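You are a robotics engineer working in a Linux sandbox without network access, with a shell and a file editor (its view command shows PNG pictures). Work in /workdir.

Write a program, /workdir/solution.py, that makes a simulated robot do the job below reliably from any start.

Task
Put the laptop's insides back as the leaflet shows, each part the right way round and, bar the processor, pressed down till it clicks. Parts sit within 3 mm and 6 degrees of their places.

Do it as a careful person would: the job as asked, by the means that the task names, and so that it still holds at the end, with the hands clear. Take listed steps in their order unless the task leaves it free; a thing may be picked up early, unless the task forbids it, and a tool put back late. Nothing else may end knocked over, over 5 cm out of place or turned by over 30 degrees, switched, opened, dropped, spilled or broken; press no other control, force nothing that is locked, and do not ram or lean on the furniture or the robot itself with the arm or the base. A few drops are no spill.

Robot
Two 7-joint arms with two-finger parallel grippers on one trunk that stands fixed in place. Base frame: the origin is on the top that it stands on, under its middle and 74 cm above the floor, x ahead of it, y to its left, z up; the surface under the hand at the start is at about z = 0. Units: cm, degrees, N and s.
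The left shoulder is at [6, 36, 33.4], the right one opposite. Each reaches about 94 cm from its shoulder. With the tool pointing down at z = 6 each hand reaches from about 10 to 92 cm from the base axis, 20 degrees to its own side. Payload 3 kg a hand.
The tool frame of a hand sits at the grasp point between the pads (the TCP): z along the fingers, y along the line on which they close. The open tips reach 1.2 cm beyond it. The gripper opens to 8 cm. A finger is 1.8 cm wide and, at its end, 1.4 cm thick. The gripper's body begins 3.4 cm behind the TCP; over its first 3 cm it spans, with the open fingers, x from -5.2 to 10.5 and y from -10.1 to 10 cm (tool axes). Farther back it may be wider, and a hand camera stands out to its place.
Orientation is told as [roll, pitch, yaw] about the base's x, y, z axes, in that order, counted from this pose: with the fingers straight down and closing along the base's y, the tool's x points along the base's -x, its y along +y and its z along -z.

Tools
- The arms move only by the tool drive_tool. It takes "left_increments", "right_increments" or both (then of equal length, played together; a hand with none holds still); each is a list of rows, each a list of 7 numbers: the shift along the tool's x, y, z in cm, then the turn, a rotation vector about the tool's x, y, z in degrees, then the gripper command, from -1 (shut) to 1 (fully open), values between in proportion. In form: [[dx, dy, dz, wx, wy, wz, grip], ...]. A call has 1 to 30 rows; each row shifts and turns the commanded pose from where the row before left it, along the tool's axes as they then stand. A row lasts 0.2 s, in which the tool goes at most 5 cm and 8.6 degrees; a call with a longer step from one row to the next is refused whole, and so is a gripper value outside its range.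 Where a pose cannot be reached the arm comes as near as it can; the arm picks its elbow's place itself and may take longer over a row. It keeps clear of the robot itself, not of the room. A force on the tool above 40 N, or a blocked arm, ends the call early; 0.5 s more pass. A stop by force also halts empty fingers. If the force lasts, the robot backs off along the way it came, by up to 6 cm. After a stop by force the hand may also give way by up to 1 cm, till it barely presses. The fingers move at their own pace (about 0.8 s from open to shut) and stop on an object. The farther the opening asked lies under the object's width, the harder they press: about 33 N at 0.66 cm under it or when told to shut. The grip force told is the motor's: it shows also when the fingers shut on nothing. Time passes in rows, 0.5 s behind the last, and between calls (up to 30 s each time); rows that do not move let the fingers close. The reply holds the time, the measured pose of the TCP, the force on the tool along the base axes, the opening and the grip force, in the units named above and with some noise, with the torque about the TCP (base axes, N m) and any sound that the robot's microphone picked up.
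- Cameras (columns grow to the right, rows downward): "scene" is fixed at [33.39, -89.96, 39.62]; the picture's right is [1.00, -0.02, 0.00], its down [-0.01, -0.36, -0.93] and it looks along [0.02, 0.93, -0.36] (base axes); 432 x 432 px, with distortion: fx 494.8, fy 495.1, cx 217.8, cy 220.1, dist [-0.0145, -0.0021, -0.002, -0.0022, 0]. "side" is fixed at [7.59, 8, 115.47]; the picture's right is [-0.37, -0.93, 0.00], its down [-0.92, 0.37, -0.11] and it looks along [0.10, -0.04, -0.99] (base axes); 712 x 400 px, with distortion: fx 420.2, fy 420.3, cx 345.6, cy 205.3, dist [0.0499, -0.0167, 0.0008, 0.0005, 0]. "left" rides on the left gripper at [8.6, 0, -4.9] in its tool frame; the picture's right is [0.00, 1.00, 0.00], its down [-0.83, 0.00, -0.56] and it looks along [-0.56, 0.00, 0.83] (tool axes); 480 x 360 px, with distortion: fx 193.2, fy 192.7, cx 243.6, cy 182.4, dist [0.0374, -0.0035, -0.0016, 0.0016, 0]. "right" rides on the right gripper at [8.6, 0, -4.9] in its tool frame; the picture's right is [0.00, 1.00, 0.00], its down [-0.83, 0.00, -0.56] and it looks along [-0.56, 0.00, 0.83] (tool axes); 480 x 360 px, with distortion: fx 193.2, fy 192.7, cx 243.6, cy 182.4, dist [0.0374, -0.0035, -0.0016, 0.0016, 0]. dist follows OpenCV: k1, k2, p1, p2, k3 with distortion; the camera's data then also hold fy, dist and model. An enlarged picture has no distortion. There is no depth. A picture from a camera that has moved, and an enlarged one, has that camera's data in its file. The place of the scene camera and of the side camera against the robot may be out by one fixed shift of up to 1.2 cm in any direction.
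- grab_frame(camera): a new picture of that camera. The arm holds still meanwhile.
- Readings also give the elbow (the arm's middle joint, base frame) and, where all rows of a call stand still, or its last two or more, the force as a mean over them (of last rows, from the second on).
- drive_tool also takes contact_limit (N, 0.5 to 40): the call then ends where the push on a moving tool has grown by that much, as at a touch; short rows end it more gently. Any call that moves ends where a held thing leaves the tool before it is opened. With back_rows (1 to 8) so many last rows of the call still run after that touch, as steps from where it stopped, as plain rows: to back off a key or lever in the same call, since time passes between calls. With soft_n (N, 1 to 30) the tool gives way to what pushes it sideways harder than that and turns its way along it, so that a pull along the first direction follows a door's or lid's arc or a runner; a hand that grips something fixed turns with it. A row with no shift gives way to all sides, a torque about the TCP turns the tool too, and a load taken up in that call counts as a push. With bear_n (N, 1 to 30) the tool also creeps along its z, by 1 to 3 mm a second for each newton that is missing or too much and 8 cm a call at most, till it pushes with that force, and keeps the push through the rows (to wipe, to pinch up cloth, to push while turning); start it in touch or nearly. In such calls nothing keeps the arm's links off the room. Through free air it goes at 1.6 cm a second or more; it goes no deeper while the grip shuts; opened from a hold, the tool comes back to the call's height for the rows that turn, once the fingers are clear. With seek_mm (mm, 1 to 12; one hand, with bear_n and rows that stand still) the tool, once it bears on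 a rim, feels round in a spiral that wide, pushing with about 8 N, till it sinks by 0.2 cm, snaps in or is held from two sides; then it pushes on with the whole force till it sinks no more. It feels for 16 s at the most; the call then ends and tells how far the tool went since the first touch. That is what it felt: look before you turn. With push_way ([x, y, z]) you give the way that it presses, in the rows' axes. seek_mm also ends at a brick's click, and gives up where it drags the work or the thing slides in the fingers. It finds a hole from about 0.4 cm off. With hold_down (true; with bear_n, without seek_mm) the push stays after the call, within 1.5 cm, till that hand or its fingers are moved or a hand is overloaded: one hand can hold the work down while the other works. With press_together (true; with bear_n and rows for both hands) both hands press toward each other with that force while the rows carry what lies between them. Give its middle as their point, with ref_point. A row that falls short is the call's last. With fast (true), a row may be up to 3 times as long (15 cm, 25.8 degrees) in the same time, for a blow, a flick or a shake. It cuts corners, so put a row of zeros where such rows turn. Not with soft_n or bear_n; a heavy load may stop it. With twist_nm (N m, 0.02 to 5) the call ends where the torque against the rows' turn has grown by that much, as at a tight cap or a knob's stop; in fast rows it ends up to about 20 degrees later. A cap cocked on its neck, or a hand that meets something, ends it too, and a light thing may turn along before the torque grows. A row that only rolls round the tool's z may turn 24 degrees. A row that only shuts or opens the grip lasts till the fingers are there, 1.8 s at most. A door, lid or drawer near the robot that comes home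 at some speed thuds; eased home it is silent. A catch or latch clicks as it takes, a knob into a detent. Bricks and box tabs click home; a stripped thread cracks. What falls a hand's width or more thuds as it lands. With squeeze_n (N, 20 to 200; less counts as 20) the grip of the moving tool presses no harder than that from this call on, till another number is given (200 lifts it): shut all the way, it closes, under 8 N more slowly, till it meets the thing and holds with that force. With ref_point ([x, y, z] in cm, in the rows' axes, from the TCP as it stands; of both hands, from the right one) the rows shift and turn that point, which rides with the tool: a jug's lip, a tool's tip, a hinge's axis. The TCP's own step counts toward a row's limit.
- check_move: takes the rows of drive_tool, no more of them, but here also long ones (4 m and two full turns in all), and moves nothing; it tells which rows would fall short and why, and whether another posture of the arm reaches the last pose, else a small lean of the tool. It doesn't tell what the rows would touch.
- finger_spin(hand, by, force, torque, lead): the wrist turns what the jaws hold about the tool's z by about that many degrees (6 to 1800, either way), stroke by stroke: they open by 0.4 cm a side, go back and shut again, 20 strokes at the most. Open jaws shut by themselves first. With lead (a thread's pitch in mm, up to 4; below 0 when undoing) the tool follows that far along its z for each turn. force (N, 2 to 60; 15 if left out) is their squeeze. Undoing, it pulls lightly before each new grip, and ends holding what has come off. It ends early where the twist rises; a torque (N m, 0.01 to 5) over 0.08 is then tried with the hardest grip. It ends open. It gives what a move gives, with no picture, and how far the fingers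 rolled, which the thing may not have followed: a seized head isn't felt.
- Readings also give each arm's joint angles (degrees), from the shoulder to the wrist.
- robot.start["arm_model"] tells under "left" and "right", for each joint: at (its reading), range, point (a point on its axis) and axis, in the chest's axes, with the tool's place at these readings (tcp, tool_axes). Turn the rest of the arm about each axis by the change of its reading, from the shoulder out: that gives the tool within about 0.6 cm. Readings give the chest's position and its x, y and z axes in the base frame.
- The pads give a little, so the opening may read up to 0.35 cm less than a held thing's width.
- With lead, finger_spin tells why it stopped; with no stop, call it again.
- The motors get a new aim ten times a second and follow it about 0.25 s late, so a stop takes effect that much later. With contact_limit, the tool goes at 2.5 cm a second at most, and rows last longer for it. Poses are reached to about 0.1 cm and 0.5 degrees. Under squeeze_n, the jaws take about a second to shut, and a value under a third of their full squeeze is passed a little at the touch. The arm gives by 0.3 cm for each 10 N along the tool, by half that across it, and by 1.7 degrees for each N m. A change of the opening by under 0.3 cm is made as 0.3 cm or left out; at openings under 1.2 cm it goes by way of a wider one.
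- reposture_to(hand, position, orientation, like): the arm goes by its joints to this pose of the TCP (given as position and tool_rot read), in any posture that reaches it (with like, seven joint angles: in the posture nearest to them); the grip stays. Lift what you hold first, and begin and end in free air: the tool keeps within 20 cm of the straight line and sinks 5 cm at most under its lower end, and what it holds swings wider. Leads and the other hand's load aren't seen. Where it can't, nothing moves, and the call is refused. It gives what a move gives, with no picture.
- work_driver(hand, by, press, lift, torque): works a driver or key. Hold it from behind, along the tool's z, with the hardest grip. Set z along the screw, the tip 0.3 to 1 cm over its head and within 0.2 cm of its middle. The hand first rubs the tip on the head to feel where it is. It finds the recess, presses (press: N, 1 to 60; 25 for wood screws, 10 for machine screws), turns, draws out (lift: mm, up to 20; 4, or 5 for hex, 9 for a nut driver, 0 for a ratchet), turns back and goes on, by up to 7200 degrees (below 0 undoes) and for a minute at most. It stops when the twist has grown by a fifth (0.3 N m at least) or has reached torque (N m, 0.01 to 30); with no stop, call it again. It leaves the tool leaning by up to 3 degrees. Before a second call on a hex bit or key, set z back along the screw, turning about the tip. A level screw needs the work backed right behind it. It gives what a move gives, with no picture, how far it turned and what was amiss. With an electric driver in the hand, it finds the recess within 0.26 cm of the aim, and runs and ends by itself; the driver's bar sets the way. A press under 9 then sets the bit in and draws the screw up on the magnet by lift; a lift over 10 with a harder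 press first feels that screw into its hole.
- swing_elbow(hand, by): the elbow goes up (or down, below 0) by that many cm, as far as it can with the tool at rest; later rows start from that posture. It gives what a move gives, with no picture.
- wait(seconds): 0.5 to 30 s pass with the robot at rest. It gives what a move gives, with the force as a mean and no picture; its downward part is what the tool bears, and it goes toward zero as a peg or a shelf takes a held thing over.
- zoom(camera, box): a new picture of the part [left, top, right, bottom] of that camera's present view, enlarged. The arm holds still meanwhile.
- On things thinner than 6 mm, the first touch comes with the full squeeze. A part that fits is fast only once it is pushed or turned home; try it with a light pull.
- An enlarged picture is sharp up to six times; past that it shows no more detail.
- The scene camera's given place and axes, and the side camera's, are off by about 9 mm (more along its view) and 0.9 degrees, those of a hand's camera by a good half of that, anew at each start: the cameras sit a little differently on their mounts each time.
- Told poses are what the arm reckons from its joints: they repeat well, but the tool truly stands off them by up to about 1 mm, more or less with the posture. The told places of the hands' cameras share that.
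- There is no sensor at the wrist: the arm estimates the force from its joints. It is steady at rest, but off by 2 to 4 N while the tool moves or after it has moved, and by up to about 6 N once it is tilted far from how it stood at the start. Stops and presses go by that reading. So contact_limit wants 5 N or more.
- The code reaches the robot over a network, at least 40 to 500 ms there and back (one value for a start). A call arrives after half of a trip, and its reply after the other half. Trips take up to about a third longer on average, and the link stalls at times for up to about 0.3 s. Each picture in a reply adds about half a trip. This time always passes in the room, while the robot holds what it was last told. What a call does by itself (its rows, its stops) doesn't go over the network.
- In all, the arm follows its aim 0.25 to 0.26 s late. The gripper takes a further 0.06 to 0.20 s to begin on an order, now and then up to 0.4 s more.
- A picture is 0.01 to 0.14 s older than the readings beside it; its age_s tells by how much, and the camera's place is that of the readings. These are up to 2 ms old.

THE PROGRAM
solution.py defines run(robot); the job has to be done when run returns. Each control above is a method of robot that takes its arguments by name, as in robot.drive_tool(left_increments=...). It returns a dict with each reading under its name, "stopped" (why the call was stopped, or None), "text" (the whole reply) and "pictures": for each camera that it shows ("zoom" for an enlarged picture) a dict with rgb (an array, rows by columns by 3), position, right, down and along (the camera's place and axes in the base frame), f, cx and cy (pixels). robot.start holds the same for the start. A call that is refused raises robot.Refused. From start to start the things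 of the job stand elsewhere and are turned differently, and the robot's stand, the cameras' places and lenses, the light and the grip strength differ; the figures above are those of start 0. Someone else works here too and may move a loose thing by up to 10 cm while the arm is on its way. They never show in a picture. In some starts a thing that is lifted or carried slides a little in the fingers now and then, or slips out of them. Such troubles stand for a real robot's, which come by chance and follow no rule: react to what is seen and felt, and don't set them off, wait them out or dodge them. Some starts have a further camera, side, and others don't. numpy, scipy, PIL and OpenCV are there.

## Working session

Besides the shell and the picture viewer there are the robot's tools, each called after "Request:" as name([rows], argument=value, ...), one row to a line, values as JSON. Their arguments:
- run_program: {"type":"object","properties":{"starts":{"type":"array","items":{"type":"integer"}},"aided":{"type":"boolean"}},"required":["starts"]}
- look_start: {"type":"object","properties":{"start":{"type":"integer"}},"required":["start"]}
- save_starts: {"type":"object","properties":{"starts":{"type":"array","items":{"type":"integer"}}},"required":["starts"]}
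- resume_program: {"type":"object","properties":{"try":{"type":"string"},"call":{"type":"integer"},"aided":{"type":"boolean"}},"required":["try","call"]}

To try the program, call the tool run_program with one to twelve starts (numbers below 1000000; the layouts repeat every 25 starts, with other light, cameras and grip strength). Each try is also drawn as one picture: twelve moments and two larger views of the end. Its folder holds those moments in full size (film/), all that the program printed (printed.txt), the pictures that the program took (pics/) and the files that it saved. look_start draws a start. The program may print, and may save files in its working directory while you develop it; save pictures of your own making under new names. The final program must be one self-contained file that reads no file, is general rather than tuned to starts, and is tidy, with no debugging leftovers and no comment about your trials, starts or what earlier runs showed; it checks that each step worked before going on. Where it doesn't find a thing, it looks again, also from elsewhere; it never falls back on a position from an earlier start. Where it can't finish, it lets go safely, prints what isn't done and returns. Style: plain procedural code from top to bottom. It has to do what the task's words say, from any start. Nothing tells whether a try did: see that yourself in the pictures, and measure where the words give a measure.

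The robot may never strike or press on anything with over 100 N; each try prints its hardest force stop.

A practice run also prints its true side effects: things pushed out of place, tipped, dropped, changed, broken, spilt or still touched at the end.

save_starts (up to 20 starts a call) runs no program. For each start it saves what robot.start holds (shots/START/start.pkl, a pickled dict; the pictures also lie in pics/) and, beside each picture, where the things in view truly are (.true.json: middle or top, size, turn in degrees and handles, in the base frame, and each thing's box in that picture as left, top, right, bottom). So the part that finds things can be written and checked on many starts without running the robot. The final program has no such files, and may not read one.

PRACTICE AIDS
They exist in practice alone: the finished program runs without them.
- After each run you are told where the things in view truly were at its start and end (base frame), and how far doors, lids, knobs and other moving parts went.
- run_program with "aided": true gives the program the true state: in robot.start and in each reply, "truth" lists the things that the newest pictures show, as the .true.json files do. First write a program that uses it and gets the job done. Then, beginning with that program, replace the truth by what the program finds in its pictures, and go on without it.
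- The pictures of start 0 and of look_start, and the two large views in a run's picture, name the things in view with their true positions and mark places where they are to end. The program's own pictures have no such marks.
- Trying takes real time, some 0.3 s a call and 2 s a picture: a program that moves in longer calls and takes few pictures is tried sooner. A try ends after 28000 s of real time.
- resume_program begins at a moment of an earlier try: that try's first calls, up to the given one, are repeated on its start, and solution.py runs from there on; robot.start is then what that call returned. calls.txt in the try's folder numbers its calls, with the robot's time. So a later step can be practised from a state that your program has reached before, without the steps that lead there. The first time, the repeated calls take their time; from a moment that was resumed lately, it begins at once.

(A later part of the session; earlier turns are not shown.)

```bash
cd /workdir; grep -n "POWER JACK" runs/036_start301/log.txt; grep -i -n "jack" runs/036_start301/log.txt | head -20 | cut -c1-220; cat src/h_grasp.py
```

```text
160:POWER JACK [549 742s]
19:      power jack [46.62 17.13  0.81] yaw -99 tilt 95 
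160:POWER JACK [549 742s]
162:  examine [561 755s] power jack right True [46.58 17.39  0.93] yaw -96 tilt 101 ev 0.39 
163:  plan [561 755s] power jack right ASIDE [ 44.24 -40.79   0.64] yaw -135 tilt 33 w 1.40 [-0.8  0.   0.6] pitch -12 depth 0.55 drop 0.00 spread 0.9 cost 3.6
168:  examine [591 802s] power jack right True [ 44.3  -40.78   0.81] yaw 61 tilt 180 ev 0.50 
169:  plan [591 802s] power jack right ASIDE [ 46.01 -41.03   1.43] yaw 90 tilt 180 w 1.60 [0. 0. 0.] pitch 0 depth 1.10 drop 0.00 spread 0.9 cost 0.5
174:  examine [621 848s] power jack right True [ 46.01 -41.11   0.81] yaw -168 tilt 180 ev 0.37 
175:  plan [621 848s] power jack right ASIDE [ 46.01 -41.03   1.43] yaw 90 tilt 180 w 1.60 [0. 0. 0.] pitch 0 depth 1.10 drop 0.00 spread 0.9 cost 0.7
179:  examine [651 892s] power jack right True [ 45.95 -41.02   0.81] yaw 90 tilt 180 ev 0.42 
180:  plan [651 892s] power jack right ASIDE [ 46.01 -41.03   1.43] yaw 90 tilt 180 w 1.40 [0. 0. 0.] pitch 0 depth 1.10 drop 0.00 spread 0.9 cost 1.0
185:  examine [681 938s] power jack right True [ 45.95 -40.99   0.81] yaw 126 tilt 180 ev 0.38 
186:  plan [681 938s] power jack right ASIDE [ 46.01 -41.03   1.43] yaw 90 tilt 180 w 1.40 [0. 0. 0.] pitch 0 depth 1.10 drop 0.00 spread 0.9 cost 1.3
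191:  examine [712 992s] power jack right True [ 46.07 -41.09   0.81] yaw 46 tilt 180 ev 0.46 
192:  plan [712 992s] power jack right ASIDE [ 46.01 -41.03   1.43] yaw 90 tilt 180 w 1.60 [0. 0. 0.] pitch 0 depth 1.10 drop 0.00 spread 0.9 cost 1.6
197:  examine [742 1041s] power jack right True [ 45.94 -40.98   0.81] yaw 132 tilt 180 ev 0.26 
198:  plan [742 1041s] power jack right ASIDE [ 46.   -41.03   1.43] yaw 0 tilt 180 w 1.60 [0. 0. 0.] pitch 24 depth 1.10 drop 0.00 spread 0.9 cost 2.8
203:  examine [772 1089s] power jack right True [ 46.03 -41.04   0.81] yaw -160 tilt 180 ev 0.47 
204:  plan [772 1089s] power jack right ASIDE [ 46.01 -41.03   1.43] yaw 90 tilt 180 w 1.40 [0. 0. 0.] pitch 0 depth 1.10 drop 0.00 spread 0.9 cost 2.2
209:  examine [803 1145s] power jack right True [ 46.04 -41.07   0.81] yaw 124 tilt 180 ev 0.40 
210:  plan [803 1145s] power jack right ASIDE [ 46.   -41.03   1.43] yaw 0 tilt 180 w 1.40 [0. 0. 0.] pitch 24 depth 1.10 drop 0.00 spread 0.9 cost 3.5
# ---------------------------------------------------------------- choosing a grip

OFFSETS = (0, 0.5, -0.5, 1.2, -1.2, 2.4, -2.4, 4, -4)
PITCHES = (0, 12, -12, 24, -24, 35, 45)


def both_fingers(*openings):
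    return np.concatenate([finger_points(opening) for opening in openings])


def grips_on(part):
    """All ways to grip the part as it lies. A grip's frame stands on top of the handle, with y across it."""
    body = part.kind.body
    upright = np.abs(part.pose[2, :3]).argmax()
    up = np.eye(3)[upright] * np.sign(part.pose[2, upright])
    for rank, handle in enumerate(part.kind.handles):
        corners = body.solids[handle][0]
        middle, size = (corners.max(0) + corners.min(0)) / 2, np.ptp(corners, axis=0)
        for across in np.r_[np.eye(3), -np.eye(3)]:
            width, length = size @ np.abs(across), size @ np.abs(np.cross(across, up))
            if across @ up != 0 or width > 7.2:
                continue
            frame = shift(*(middle + up * size[upright] / 2))
            frame[:3, :3] = np.c_[np.cross(across, up), across, up]
            if part.name == "coin cell":
                frames, stiff = [(turn(z=yaw) @ frame, 0) for yaw in (0, 30, 60)], 4
            else:
                frames = [(frame @ shift(x=offset), abs(offset) / length ** 0.5) for offset in OFFSETS if abs(offset) < length / 2 - 0.15]
                stiff = 25 if size[upright] > 0.4 else 12
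            for frame, cost in frames:
                for pitch in PITCHES:
                    yield Record(frame=frame, width=width, height=size[upright], pitch=pitch, cost=0.5 * rank + cost + abs(pitch) / stiff)


def tool_on(grip, depth):
    """The tool's pose in the part's frame when the fingers reach that deep below the top of the handle."""
    tips = shift(-np.clip(grip.pitch / 50, -0.6, 0.6), 0, 0.75 * abs(np.sin(np.radians(grip.pitch))) - depth)
    return grip.frame @ tips @ turn(y=grip.pitch) @ DOWN @ shift(z=-TIP)


def depth_on_part(part, grip):
    """How deep the fingers can go before they meet the rest of the part."""
    points = apply(tool_on(grip, -3), both_fingers(grip.width + 0.2, grip.width + 0.9))
    points = points[np.argsort(points @ grip.frame[:3, 2])[:len(points) // 3]]
    return min(cast(part.kind.body, points, -grip.frame[:3, 2])[0].min() - 3.17, grip.height + 0.15, 1.1)


def depth_in_room(grip, pose, depth, heights, maps, spread):
    """How deep, up to depth, the fingers can go when the part is at the pose and they open by the spread."""
    fingers = both_fingers(grip.width + 0.1, grip.width + spread)
    for _ in range(4):
        tool = pose @ tool_on(grip, depth)
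        room = min(room_below(heights, tool, fingers), room_below(maps.wide, tool, PALM_POINTS) - 0.3)
        if room > 0.02:
            return depth
        depth += room - 0.04
        if depth < -1:
            break
    return -1.0


def strain_at(hand, tool):
    stances = [posture(hand, pose) for pose in (tool, raised(tool, 5))]
    crossing = max(0, -SIDE[hand] * tool[1, 3] - 8) / 12
    return max(stance.strain for stance in stances) + crossing if all(stances) else np.inf


def ways_to_pick(part, maps):
    """The grips that have room for the fingers, with their depth and the fingers' spread."""
    found = []
    for grip in grips_on(part):
        limit = depth_on_part(part, grip)
        good = min(grip.height - 0.06, 0.5)
        choices = []
        for heights, spread, cost in ((maps.roomy, 0.9, 0.0), (maps.sharp, 0.7, 0.6), (maps.sharp, 0.4, 1.2)):
            depth = depth_in_room(grip, part.pose, limit, heights, maps, spread)
            way_in = [part.pose @ tool_on(grip, depth - lift) for lift in (0.5, 1, 2, 3)]
            if depth > 0.55 * good and all(room_below(heights, tool, both_fingers(grip.width + spread)) > 0 for tool in way_in):
                choices.append((cost + 5 * max(0, 1 - depth / good), depth, spread))
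                if depth >= good:
                    break
        if choices:
            cost, grip.depth, grip.spread = min(choices)
            grip.cost, grip.least = grip.cost + cost, min(good, 0.36)
            found.append(grip)
    return found


def worn(part, hand, tool):
    """What it costs that this hand has gone for the part in much the same pose before."""
    gaps = [np.array(gap(tool, pose)) for other, pose in part.tried if other == hand]
    more_often = max(0, 2 * len(gaps) - len(part.tried))
    return 0.3 * more_often + sum(np.all(found < (3, 15)) + 2.5 * np.all(found < (1.5, 7)) for found in gaps)


def handy_grips(hand, part, grips, count):
    """The grips that suit this hand best."""
    found = []
    for grip in grips:
        tool = part.pose @ tool_on(grip, grip.depth)
        cost = grip.cost + strain_at(hand, tool) + worn(part, hand, tool) + 0.5 * (hand != ROBOT.busy)
        found += [Record(**{**vars(grip), "hand": hand, "cost": cost})] if np.isfinite(cost) else []
    return sorted(found, key=lambda grip: grip.cost)[:count]


def way_to_put(grip, goal, maps, to_seat, highest=0.5):
    """The plan to bring a part to the goal by this grip, or None. Where the hand has no room, it is let down a little."""
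    strain = strain_at(grip.hand, goal @ tool_on(grip, grip.depth))
    if strain > 3.5:
        return None
    fingers = both_fingers(grip.width + 0.1, grip.width + 0.5)
    room = room_below(maps.sharp, goal @ tool_on(grip, grip.depth), fingers) - 0.04
    depth = min(grip.depth, max(grip.depth + room, grip.least))
    tool = goal @ tool_on(grip, depth)
    drop = max(0, 0.02 - room_below(maps.sharp, tool, fingers), 0.3 - room_below(maps.wide, tool, PALM_POINTS))
    cramped = room_below(maps.roomy, raised(tool, drop), fingers) < -0.05
    cost = grip.cost + strain + 4 * drop + 0.8 * (drop > 0) + 0.4 * cramped
    return Record(hand=grip.hand, grip=grip, depth=depth, drop=drop, goal=goal, to_seat=to_seat, cost=cost) if drop < highest else None


def cheapest(plans):
    return min(filter(None, plans), key=lambda plan: plan.cost, default=None)


def plan_to_seat(part, grips, maps):
    """The best plan that brings the part straight to its seat, or None."""
    if tilt_of(part.pose) > 45:
        return None
    return cheapest(way_to_put(grip, seat, maps, True) for hand in HANDS
                    for grip in handy_grips(hand, part, grips, 30) for seat in seat_poses(hand, part))


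def open_ground(part, rest, hand, maps):
    """Poses on open ground that is well within this hand's reach, the best for each turn."""
    x, y = np.mgrid[14:53:2.0, -40:41:2.0]
    spots = np.c_[x.ravel(), y.ravel() + ROOM.frame[1, 3], np.zeros(x.size)]
    remote = np.abs(np.linalg.norm((spots - shoulder(hand))[:, :2], axis=1) - 45) / 10
    remote += np.maximum(0, 22 - spots[:, 0]) / 5 + np.maximum(0, spots[:, 0] - 46) / 5 + np.maximum(0, -SIDE[hand] * spots[:, 1]) / 10
    poses = []
    for yaw in range(0, 360, 45):
        pose = turn(z=yaw) @ rest @ shift(*-part.kind.middle)
        points = apply(pose, part.kind.points)
        ground = height_at(maps.wide, spots[:, None] + points).max(1)
        around = np.max([height_at(maps.wide, spots[:, None] + points + (dx, dy, 0)).max(1)
                         for dx in (-1.5, 1.5) for dy in (-1.5, 1.5)], axis=0)
        cost = np.where(ground < 0.25, remote + 1.5 * np.minimum(around - ground, 2), np.inf)
        poses += [shift(*spots[index, :2], ground[index]) @ pose for index in np.argsort(cost)[:2] if np.isfinite(cost[index])]
    return poses


def lean_needed(grip, rest, steepest):
    """By how much the part has to lean, about the line of the grip, for the hand to set it down in the rest pose."""
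    x, y, z = (rest @ tool_on(grip, grip.depth))[2, :3]
    pitch = (np.degrees(np.arctan2(x, -z)) + 120) % 360 - 120
    return np.clip(pitch, -24, steepest) - pitch if abs(y) < 0.1 else np.inf


def plan_aside(part, grips, maps):
    """The best plan that sets the part down on open ground, or None. If it can be, it is tipped toward the right way up."""
    as_it_lies = max(UPRIGHT + ON_SIDE + UPSIDE_DOWN, key=lambda rest: rest[2, :3] @ part.pose[2, :3])
    tipped = (78, 80, 4.0) if tilt_of(part.pose) > 135 else (45, 43, 0.5)
    for rest, steepest, most, highest in ((np.eye(4), *tipped), (as_it_lies, 45, 43, 0.5)):
        plans = []
        for hand in HANDS:
            spots = open_ground(part, rest, hand, maps)
            for grip in handy_grips(hand, part, [grip for grip in grips if abs(lean_needed(grip, rest, steepest)) < most], 8):
                lean = lean_needed(grip, rest, steepest)
                grip.cost += abs(lean) / 15
                for spot in spots:
                    goal = spot @ shift(*part.kind.middle) @ turn(*lean * tool_on(grip, 0)[:3, 1]) @ shift(*-part.kind.middle)
                    goal = raised(goal, apply(spot, part.kind.middle)[2] - apply(goal, part.kind.body.corners)[:, 2].min())
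                    plans.append(way_to_put(grip, goal, maps, False, highest))
        if any(plans) or tilt_of(part.pose) < 45:
            break
    return cheapest(plans)


def on_tip_edge(pitch):
    """The tool's pose when the lowest edge of its fingertips is at the origin."""
    return turn(y=pitch) @ DOWN @ shift(0.75 * np.sign(pitch), 0, -TIP)


def room_for_tips(tool, maps):
    return min(room_below(maps.sharp, tool, finger_points(0)), room_below(maps.wide, tool, PALM_POINTS))


def ways_to_touch(part, maps):
    """Poses in which the shut fingertips rest on top of the part, the handiest first."""
    corners = apply(part.pose, part.kind.body.solids[part.kind.handles[0]][0])
    middle = np.r_[corners.mean(0)[:2], corners[:, 2].max()]
    reaches = (corners[::len(corners) // 4] - middle) * [1, 1, 0]
    spots = [middle] + [middle + max(0.55, 1 - 0.8 / np.linalg.norm(reach)) * reach for reach in reaches]
    choices = []
    for spot in spots:
        for yaw in range(0, 360, 20):
            for pitch in (8, 20, -20, -27, 33, 46, 55):
                tool = shift(*spot) @ turn(z=yaw) @ on_tip_edge(pitch)
                cost = abs(pitch) / 40 + np.linalg.norm(spot - middle) / 3
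                if room_for_tips(tool, maps) > 0.1:
                    choices += [Record(hand=hand, tool=tool, cost=cost + strain_at(hand, tool) + worn(part, hand, tool))
                                for hand in HANDS]
    return sorted((choice for choice in choices if np.isfinite(choice.cost)), key=lambda choice: choice.cost)


def plan_to_slide(part, maps):
    """The best plan that slides the part under the fingertips to where it can be gripped, or None."""
    touches = ways_to_touch(part, maps)[:12]
    least = min(0, room_below(maps.plain, part.pose, part.kind.points)) - 0.08
    for distance in (5, 9, 3, 14, 22):
        plans = []
        for angle in range(0, 360, 30):
            path = [shift(*apply(turn(z=angle), [length, 0, 0])) for length in range(1, distance + 1)]
            if any(room_below(maps.plain, step @ part.pose, part.kind.points) < least for step in path):
                continue
            touch = next((touch for touch in touches if all(
                room_for_tips(step @ touch.tool, maps) > 0.1 and posture(touch.hand, step @ touch.tool) for step in path[::-2])), None)
            moved = Record(**{**vars(part), "pose": path[-2] @ part.pose})
            then = touch and plan_aside(moved, ways_to_pick(moved, maps), maps)
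            if then:
                plans.append(Record(hand=touch.hand, tool=touch.tool, step=path[-1], cost=touch.cost + then.cost))
        if plans:
            return cheapest(plans)
    return None
```

```bash
cd /workdir; cat src/i_handle.py src/k_job.py
```

```text
# ---------------------------------------------------------------- picking, placing and pressing

TRIALS = 0.12 * np.array([(0, 0), (1, 0), (-1, 0), (0, 1), (0, -1), (1, -1), (-1, -1), (-1, 1), (1, 1)])  # to find a pin's hole


def close_in(hand, goal, way, distances):
    """Nears the goal from that way in stages, each of which makes up for the lag of the last."""
    for distance in distances:
        stage = shift(*way * distance) @ goal
        stopped = drive(hand, stage, pace=0.6, contact_limit=9)
        if stopped or not arrived(hand, stage):
            raise Trouble(f"the {hand} hand did not get to {goal[:3, 3].round()}: {stopped or 'it fell short'}")


def lift(hand, height, **options):
    return drive(hand, raised(tool_pose(hand), 1), raised(tool_pose(hand), height), pace=1.2, **options)


def bear_down(hand, force):
    rows = [[0, 0, 0, 0, 0, 0, ROBOT.opening[hand] / 4 - 1]] * 6
    call("drive_tool", **{hand + "_increments": rows}, bear_n=force, push_way=(-tool_pose(hand)[2, :3]).tolist(), soft_n=3)


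def press_with(hand, push, stiffness=35, pause=0):
    """Moves the aim of the tool, which is held fast, so that it pushes more nearly with that force. Then rests for some rows."""
    step = (push + np.array(ROBOT.now[hand + "_force"])) / stiffness
    step *= min(1, 0.4 / (np.linalg.norm(step) + 1e-6))
    rows = [[*map(float, share * step @ tool_pose(hand)[:3, :3]), 0, 0, 0, ROBOT.opening[hand] / 4 - 1] for share in [0.5] * 2 + [0] * pause]
    return call("drive_tool", **{hand + "_increments": rows})["stopped"]


def holds(hand, width):
    opening = ROBOT.now[hand + "_grip_width"]
    return -0.4 < opening - width < 0.5 and opening > ROBOT.opening[hand] + 0.12


def check_hold(hand, part, grip):
    """Measures how the part sits between the fingers, in which it may have slid down or swung."""
    tool, body = tool_pose(hand), part.kind.body
    guess = tool @ part.in_hand
    view = picture_of(hand, apply(guess, part.kind.middle), 1.3 * part.kind.size + 2.5)
    still = doubt_about(guess, tool @ shift(z=1), np.array([0.06, 0.05, 0.06, 0.7, 2, 0.7]))
    slid = doubt_about(guess, tool @ shift(z=1), np.array([0.15, 0.05, 0.15, 0.7, 10, 0.7])) + np.diag([0, 0, 0.2, 0, 0, 0])
    fits = []
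    for doubt, reaches, cost in ((still, (0.3, 0.2, 0.12, 0.08), 0), (slid, (1.0, 0.6, 0.4, 0.25, 0.12, 0.08), 0.1)):
        pose = fit(body, guess, [view], doubt, reaches)
        fits.append(Record(pose=pose, cost=cost - edge_score(body, pose, [view])))
    best = cheapest(fits)
    if not holds(hand, grip.width) or best.cost > -0.18:
        raise Trouble(f"the {part.name} is not in the fingers as it should be")
    part.in_hand = inverse(tool) @ best.pose


def draw_out(hand, load):
    """Pulls a gripped part, one end of which is caught under the case, away from the case."""
    place = apply(inverse(ROOM.frame) @ load.origin, load.part.kind.middle)
    way = ROOM.frame[:3, :3] @ unit((place - np.clip(place, [*-CASE_EDGE, 0], [*CASE_EDGE, 0])) * [1, 1, 0])
    start, pulls = tool_pose(hand)[:3, 3], 0
    for _ in range(300 * bool(way.any())):
        pulls = 0 if press_with(hand, 26 * way, 70, 8) else pulls + 1
        if pulls > 3 and np.linalg.norm(ROBOT.now[hand + "_force"]) < 12:
            break
    load.origin = shift(*(tool_pose(hand)[:3, 3] - start) * [1, 1, 0]) @ load.origin


def go_above(part, plan):
    use(plan.hand)
    ROBOT.opening[plan.hand] = plan.grip.width + plan.grip.spread
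    travel(plan.hand, part.pose @ tool_on(plan.grip, plan.depth - 3.5), onward=[part.pose @ tool_on(plan.grip, plan.depth)])


def pick_up(part, plan):
    """Takes the part, starting from just above it."""
    hand, grip, body = plan.hand, plan.grip, part.kind.body
    view = picture_of(hand, middle_of(part), 1.3 * part.kind.size + 3)
    pose = fit(body, part.pose, [view], [0.1, 0.1, 0.03, 0.3, 0.3, 1], (0.3, 0.15, 0.1))
    if edge_score(body, pose, [view]) < 0.3:
        part.kind.refuted.append(middle_of(part))
        raise Trouble(f"the {part.name} is no longer where it was")
    part.pose, way = pose, pose[:3, :3] @ grip.frame[:3, 2]
    goal = pose @ tool_on(grip, plan.depth)
    close_in(hand, goal, way, plan.depth + np.array([1.2, 0.4]))
    shallow = min(plan.depth, grip.height) < 0.4
    drive(hand, shift(*way * (-0.2 if shallow else 0)) @ goal, pace=0.12, contact_limit=5)
    if (tool_pose(hand) - goal)[:3, 3] @ way > max(0.15, plan.depth / 2):
        raise Trouble(f"the fingers met something on their way round the {part.name}")
    set_fingers(hand, grip.width - 0.38 if shallow else 0)
    if not holds(hand, grip.width):
        raise Trouble(f"the {part.name} was not gripped as planned")
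    part.in_hand = inverse(tool_pose(hand)) @ pose
    part.in_hand[1, 3] = inverse(tool_on(grip, plan.depth))[1, 3]
    part.pose, part.clicked, ROBOT.held[hand] = None, False, Record(part=part, plan=plan, origin=pose)
    if lift(hand, 3.5, contact_limit=22):
        drive(hand, pose @ inverse(part.in_hand), pace=0.4)
        draw_out(hand, ROBOT.held[hand])
        if lift(hand, 3.5, contact_limit=22):
            raise Trouble(f"the {part.name} did not come up")
    check_hold(hand, part, grip)


def seat_as_seen(hand, part, seat):
    """The seat's pose, measured afresh past the held part."""
    view = picture_of(hand, seat[:3, 3], part.kind.size + 9)
    view.hiding.append((part.kind.body, tool_pose(hand) @ part.in_hand))
    view.hiding += [(other.kind.body, other.pose) for other in ROOM.parts
                    if other.seated and other.kind.body is not BASES[part.kind.base]]
    base = base_pose(hand, part)
    doubt = doubt_about(base, seat, np.array([0.1, 0.1, 0.04, 0.1, 0.1, 0.3]))
    return fit(BASES[part.kind.base], base, [view], doubt, (0.3, 0.15, 0.1)) @ inverse(base) @ seat


def release(hand):
    """Opens the fingers a little and lifts them off."""
    part = ROBOT.held[hand].part
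    part.pose, ROBOT.held[hand] = tool_pose(hand) @ part.in_hand, None
    part.doubt = doubt_about(part.pose, shift(*middle_of(part)), np.array([0.15, 0.15, 0.25, 5, 5, 3]))
    set_fingers(hand, ROBOT.now[hand + "_grip_width"] + 0.7)
    lift(hand, 4)


def put_down(part, plan):
    hand, pose = plan.hand, plan.goal
    travel(hand, raised(pose @ inverse(part.in_hand), 3.2), onward=[pose @ inverse(part.in_hand)])
    check_hold(hand, part, plan.grip)
    if plan.to_seat:
        pose = seat_as_seen(hand, part, pose)
    goal = pose @ inverse(part.in_hand)
    entry = 0.25 - room_below(height_maps().roomy, pose, part.kind.points)
    clicks = ROBOT.clicks
    for dx, dy in TRIALS:
        close_in(hand, shift(dx, dy) @ goal, UP, max(entry, plan.drop + 0.25) + np.array([0.2, 0] if dx or dy else [1.0, 0.45, 0]))
        drive(hand, shift(dx, dy, plan.drop - 0.05) @ goal, pace=0.1, contact_limit=5)
        if not plan.to_seat or difference(tool_pose(hand), goal)[2] < plan.drop + 0.52:
            break
    release(hand)
    part.pose, part.clicked = raised(pose, 0.15 * plan.to_seat), ROBOT.clicks > clicks


def let_go(hand):
    """Puts what the hand still holds back where it came from, or else down where it is."""
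    load = ROBOT.held[hand]
    if load and ROBOT.now[hand + "_grip_width"] > max(0.5, ROBOT.opening[hand] + 0.12):
        try:
            goal = load.origin @ inverse(load.part.in_hand)
            if gap(tool_pose(hand), goal)[0] > 2:
                travel(hand, raised(goal, 3))
                drive(hand, raised(goal, 1), pace=0.6, contact_limit=7)
        except Trouble:
            pass
        drive(hand, raised(tool_pose(hand), 1 - tool_pose(hand)[2, 3]), pace=0.3, contact_limit=5)
    if load:
        release(hand)
        load.part.pose = raised(load.part.pose, min(0, LEVEL - middle_of(load.part)[2] + 0.5))
    elif tool_pose(hand)[2, 3] < 6:
        if ROBOT.now[hand + "_grip_width"] > ROBOT.opening[hand] + 0.5:
            set_fingers(hand, ROBOT.now[hand + "_grip_width"] + 0.5)
        lift(hand, 4)


def way_to_press(part):
    """The hand and the pose in which its shut fingertips rest on the middle of the part."""
    maps, body = height_maps(part), part.kind.body
    x, y = body.solids[1][0].mean(0)[:2] if part.name == "main board" else (0, 0)
    spots = [(x + dx, y + dy, 5) for dx in (-0.4, 0.4, 0) for dy in (-0.6, 0.6, 0)]
    top = part.pose @ shift(x, y, 5 - cast(body, np.array(spots), -UP)[0].min())
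    choices = []
    for hand in HANDS:
        for yaw in range(0, 360, 90):
            for pitch in (0, 12, -12, 24):
                tool = top @ turn(z=yaw) @ on_tip_edge(pitch)
                cost = strain_at(hand, tool) + abs(pitch) / 20 + 12 * max(0, 0.2 - room_for_tips(tool, maps)) + 0.7 * (hand != ROBOT.busy)
                choices.append(Record(hand=hand, tool=tool, cost=cost + gap(tool, tool_pose(hand))[1] / 300 + worn(part, hand, tool)))
    return cheapest(choices)


def touch(hand, tool, onward=()):
    """Sets the shut fingertips down at the tool pose."""
    use(hand)
    ROBOT.opening[hand] = 0
    travel(hand, raised(tool, 2.5), onward=[tool, *onward])
    close_in(hand, tool, UP, [0.8])
    drive(hand, raised(tool, -0.4), pace=0.15, contact_limit=5)


def press_home(part):
    """Presses the part down till it clicks."""
    plan, clicks = way_to_press(part), ROBOT.clicks
    part.tried.append((plan.hand, plan.tool))
    touch(plan.hand, plan.tool)
    for force in (12, 20, 30):
        if ROBOT.clicks == clicks:
            bear_down(plan.hand, force)
    lift(plan.hand, 4)
    part.clicked |= ROBOT.clicks > clicks


def slide(part):
    """Slides the part under the fingertips to where it can be gripped. Tells whether there was a way."""
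    plan = plan_to_slide(part, height_maps(part))
    if plan:
        part.tried.append((plan.hand, plan.tool))
        touch(plan.hand, plan.tool, [plan.step @ plan.tool])
        tool = tool_pose(plan.hand)
        drive(plan.hand, plan.step @ tool, pace=0.4, bear_n=6, push_way=(-tool[2, :3]).tolist())
        lift(plan.hand, 4)
        part.pose = plan.step @ part.pose
    return plan is not None
# ---------------------------------------------------------------- the job

def is_in_seat(part, height):
    """Whether the part is in its place, the right way round, and stands no more than that above it."""
    step = difference(part.pose, nearest_seat(ROBOT.busy, part))
    turned = 0 if part.name == "coin cell" else abs(step[5])
    lean = np.radians(tilt_of(part.pose)) * part.kind.size / 4
    return np.linalg.norm(step[:2]) < 0.24 and turned < 5 and step[2] + lean < height


def move(part, to_seat):
    """Brings the part to its seat, if that is asked for and can be done, or else to open ground. Tells whether it moved."""
    maps = height_maps(part)
    grips = ways_to_pick(part, maps)
    for _ in range(8):
        plan = plan_to_seat(part, grips, maps) if to_seat else None
        if plan is None or plan.cost > 7:
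            plan = cheapest([plan, plan_aside(part, grips, maps)])
        if plan is None:
            return False
        part.tried.append((plan.hand, part.pose @ tool_on(plan.grip, plan.depth)))
        try:
            go_above(part, plan)
        except Trouble:
            continue
        pick_up(part, plan)
        put_down(part, plan)
        return True
    return False


def loose_parts(without):
    return [part for part in ROOM.parts if not part.seated and part.pose is not None and part is not without]


def in_the_way(part):
    """The loose parts that lie on this part or on its seat."""
    seat = raised(nearest_seat(ROBOT.busy, part), -2)
    poses = [part.pose] + [shift(x, y) @ seat for x in (-0.6, 0.6) for y in (-0.6, 0.6)]
    return [other for other in loose_parts(part) if any(lies_over(other, part.kind.body, pose) for pose in poses)]


def set_aside(parts):
    """Takes the first of these parts that can be moved to open ground. Tells whether there was one."""
    return any(examine(other) and move(other, False) for other in parts)


def neighbours(part):
    def distance(other):
        return np.linalg.norm(apply(other.pose, other.kind.points)[:, None] - apply(part.pose, part.kind.points), axis=2).min()

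    return sorted((other for other in loose_parts(part) if distance(other) < 4), key=distance)


def work_on(part):
    """Takes one step toward having the part in place. Tells whether it is."""
    if part.name == "processor" and is_in_seat(part, 0.16):
        return True
    if part.name != "processor" and is_in_seat(part, 0.7 if part.name == "heat sink" else 0.45) and part.presses < 2:
        part.presses += 1
        part.pose = nearest_seat(ROBOT.busy, part)
        press_home(part)
        return part.clicked
    part.presses = 0
    if not (set_aside(in_the_way(part)) or move(part, True) or set_aside(neighbours(part)) or slide(part)):
        raise Trouble(f"there is no way to grip the {part.name}")
    return False


def make_fast():
    """When a part was heard to spring from its catch, presses all the seated parts down again."""
    if ROBOT.popped:
        for part in ROOM.parts:
            if part.seated and part.name != "processor":
                press_home(part)
        ROBOT.popped = False


def install(part):
    reason = "it does not go home"
    for _ in range(20):
        locate(part)
        try:
            make_fast()
            if work_on(part):
                part.seated, part.pose = True, nearest_seat(ROBOT.busy, part)
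                make_fast()
                return
        except Trouble as trouble:
            reason = trouble
            let_go(ROBOT.busy)
    raise Trouble(f"the {part.name} is not in place; the last hitch was that {reason}")


def inspect():
    """Looks over the filled case, and marks the parts that are not as they should be."""
    views = [view for x in (-9, 9) for view in views_of(apply(ROOM.frame, [x, 0, 2]), 22, 26, (-0.3, 0.3))]
    for part in ROOM.parts:
        if part.name != "processor":
            others = [(other.kind.body, other.pose) for other in ROOM.parts if other is not part and other.name != "main board"]
            seen = [Record(**{**vars(view), "hiding": view.hiding + others}) for view in views]
            part.doubt = doubt_about(part.pose, part.pose, np.array([0.15, 0.15, 0.15, 2, 2, 2]))
            part.pose = fit(part.kind.body, part.pose, seen, part.doubt, (0.4, 0.25, 0.15))
            part.seated = evidence(part.kind.body, part.pose, seen) > 0.2 and is_in_seat(part, 0.3)


def run(robot):
    ROBOT.api, ROBOT.now = robot, robot.start
    ROOM.parts = [new_part(kind, seat) for kind in KINDS for seat in kind.seats]
    try:
        rough = find_case()
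        furnish(rough)
        views = calibrate("right", rough)
        views += calibrate("left", ROOM.case["right"])
        furnish(nudged(ROOM.case["left"], difference(ROOM.case["right"], ROOM.case["left"]) / 2), find_leaflet())
        survey(0)
        free_processor(ROOM.parts[1], views)
        for _ in range(2):
            for part in ROOM.parts:
                if not part.seated:
                    install(part)
            inspect()
            if all(part.seated for part in ROOM.parts):
                break
    except Trouble as trouble:
        print("Stopped:", trouble)
    for hand in HANDS:
        try:
            let_go(hand)
            park(hand)
        except Trouble as trouble:
            print("Stopped:", trouble)
    missing = [part.name for part in ROOM.parts if not part.seated]
    print("Not done: " + ", ".join(missing) if missing else "All parts are in place.")
```

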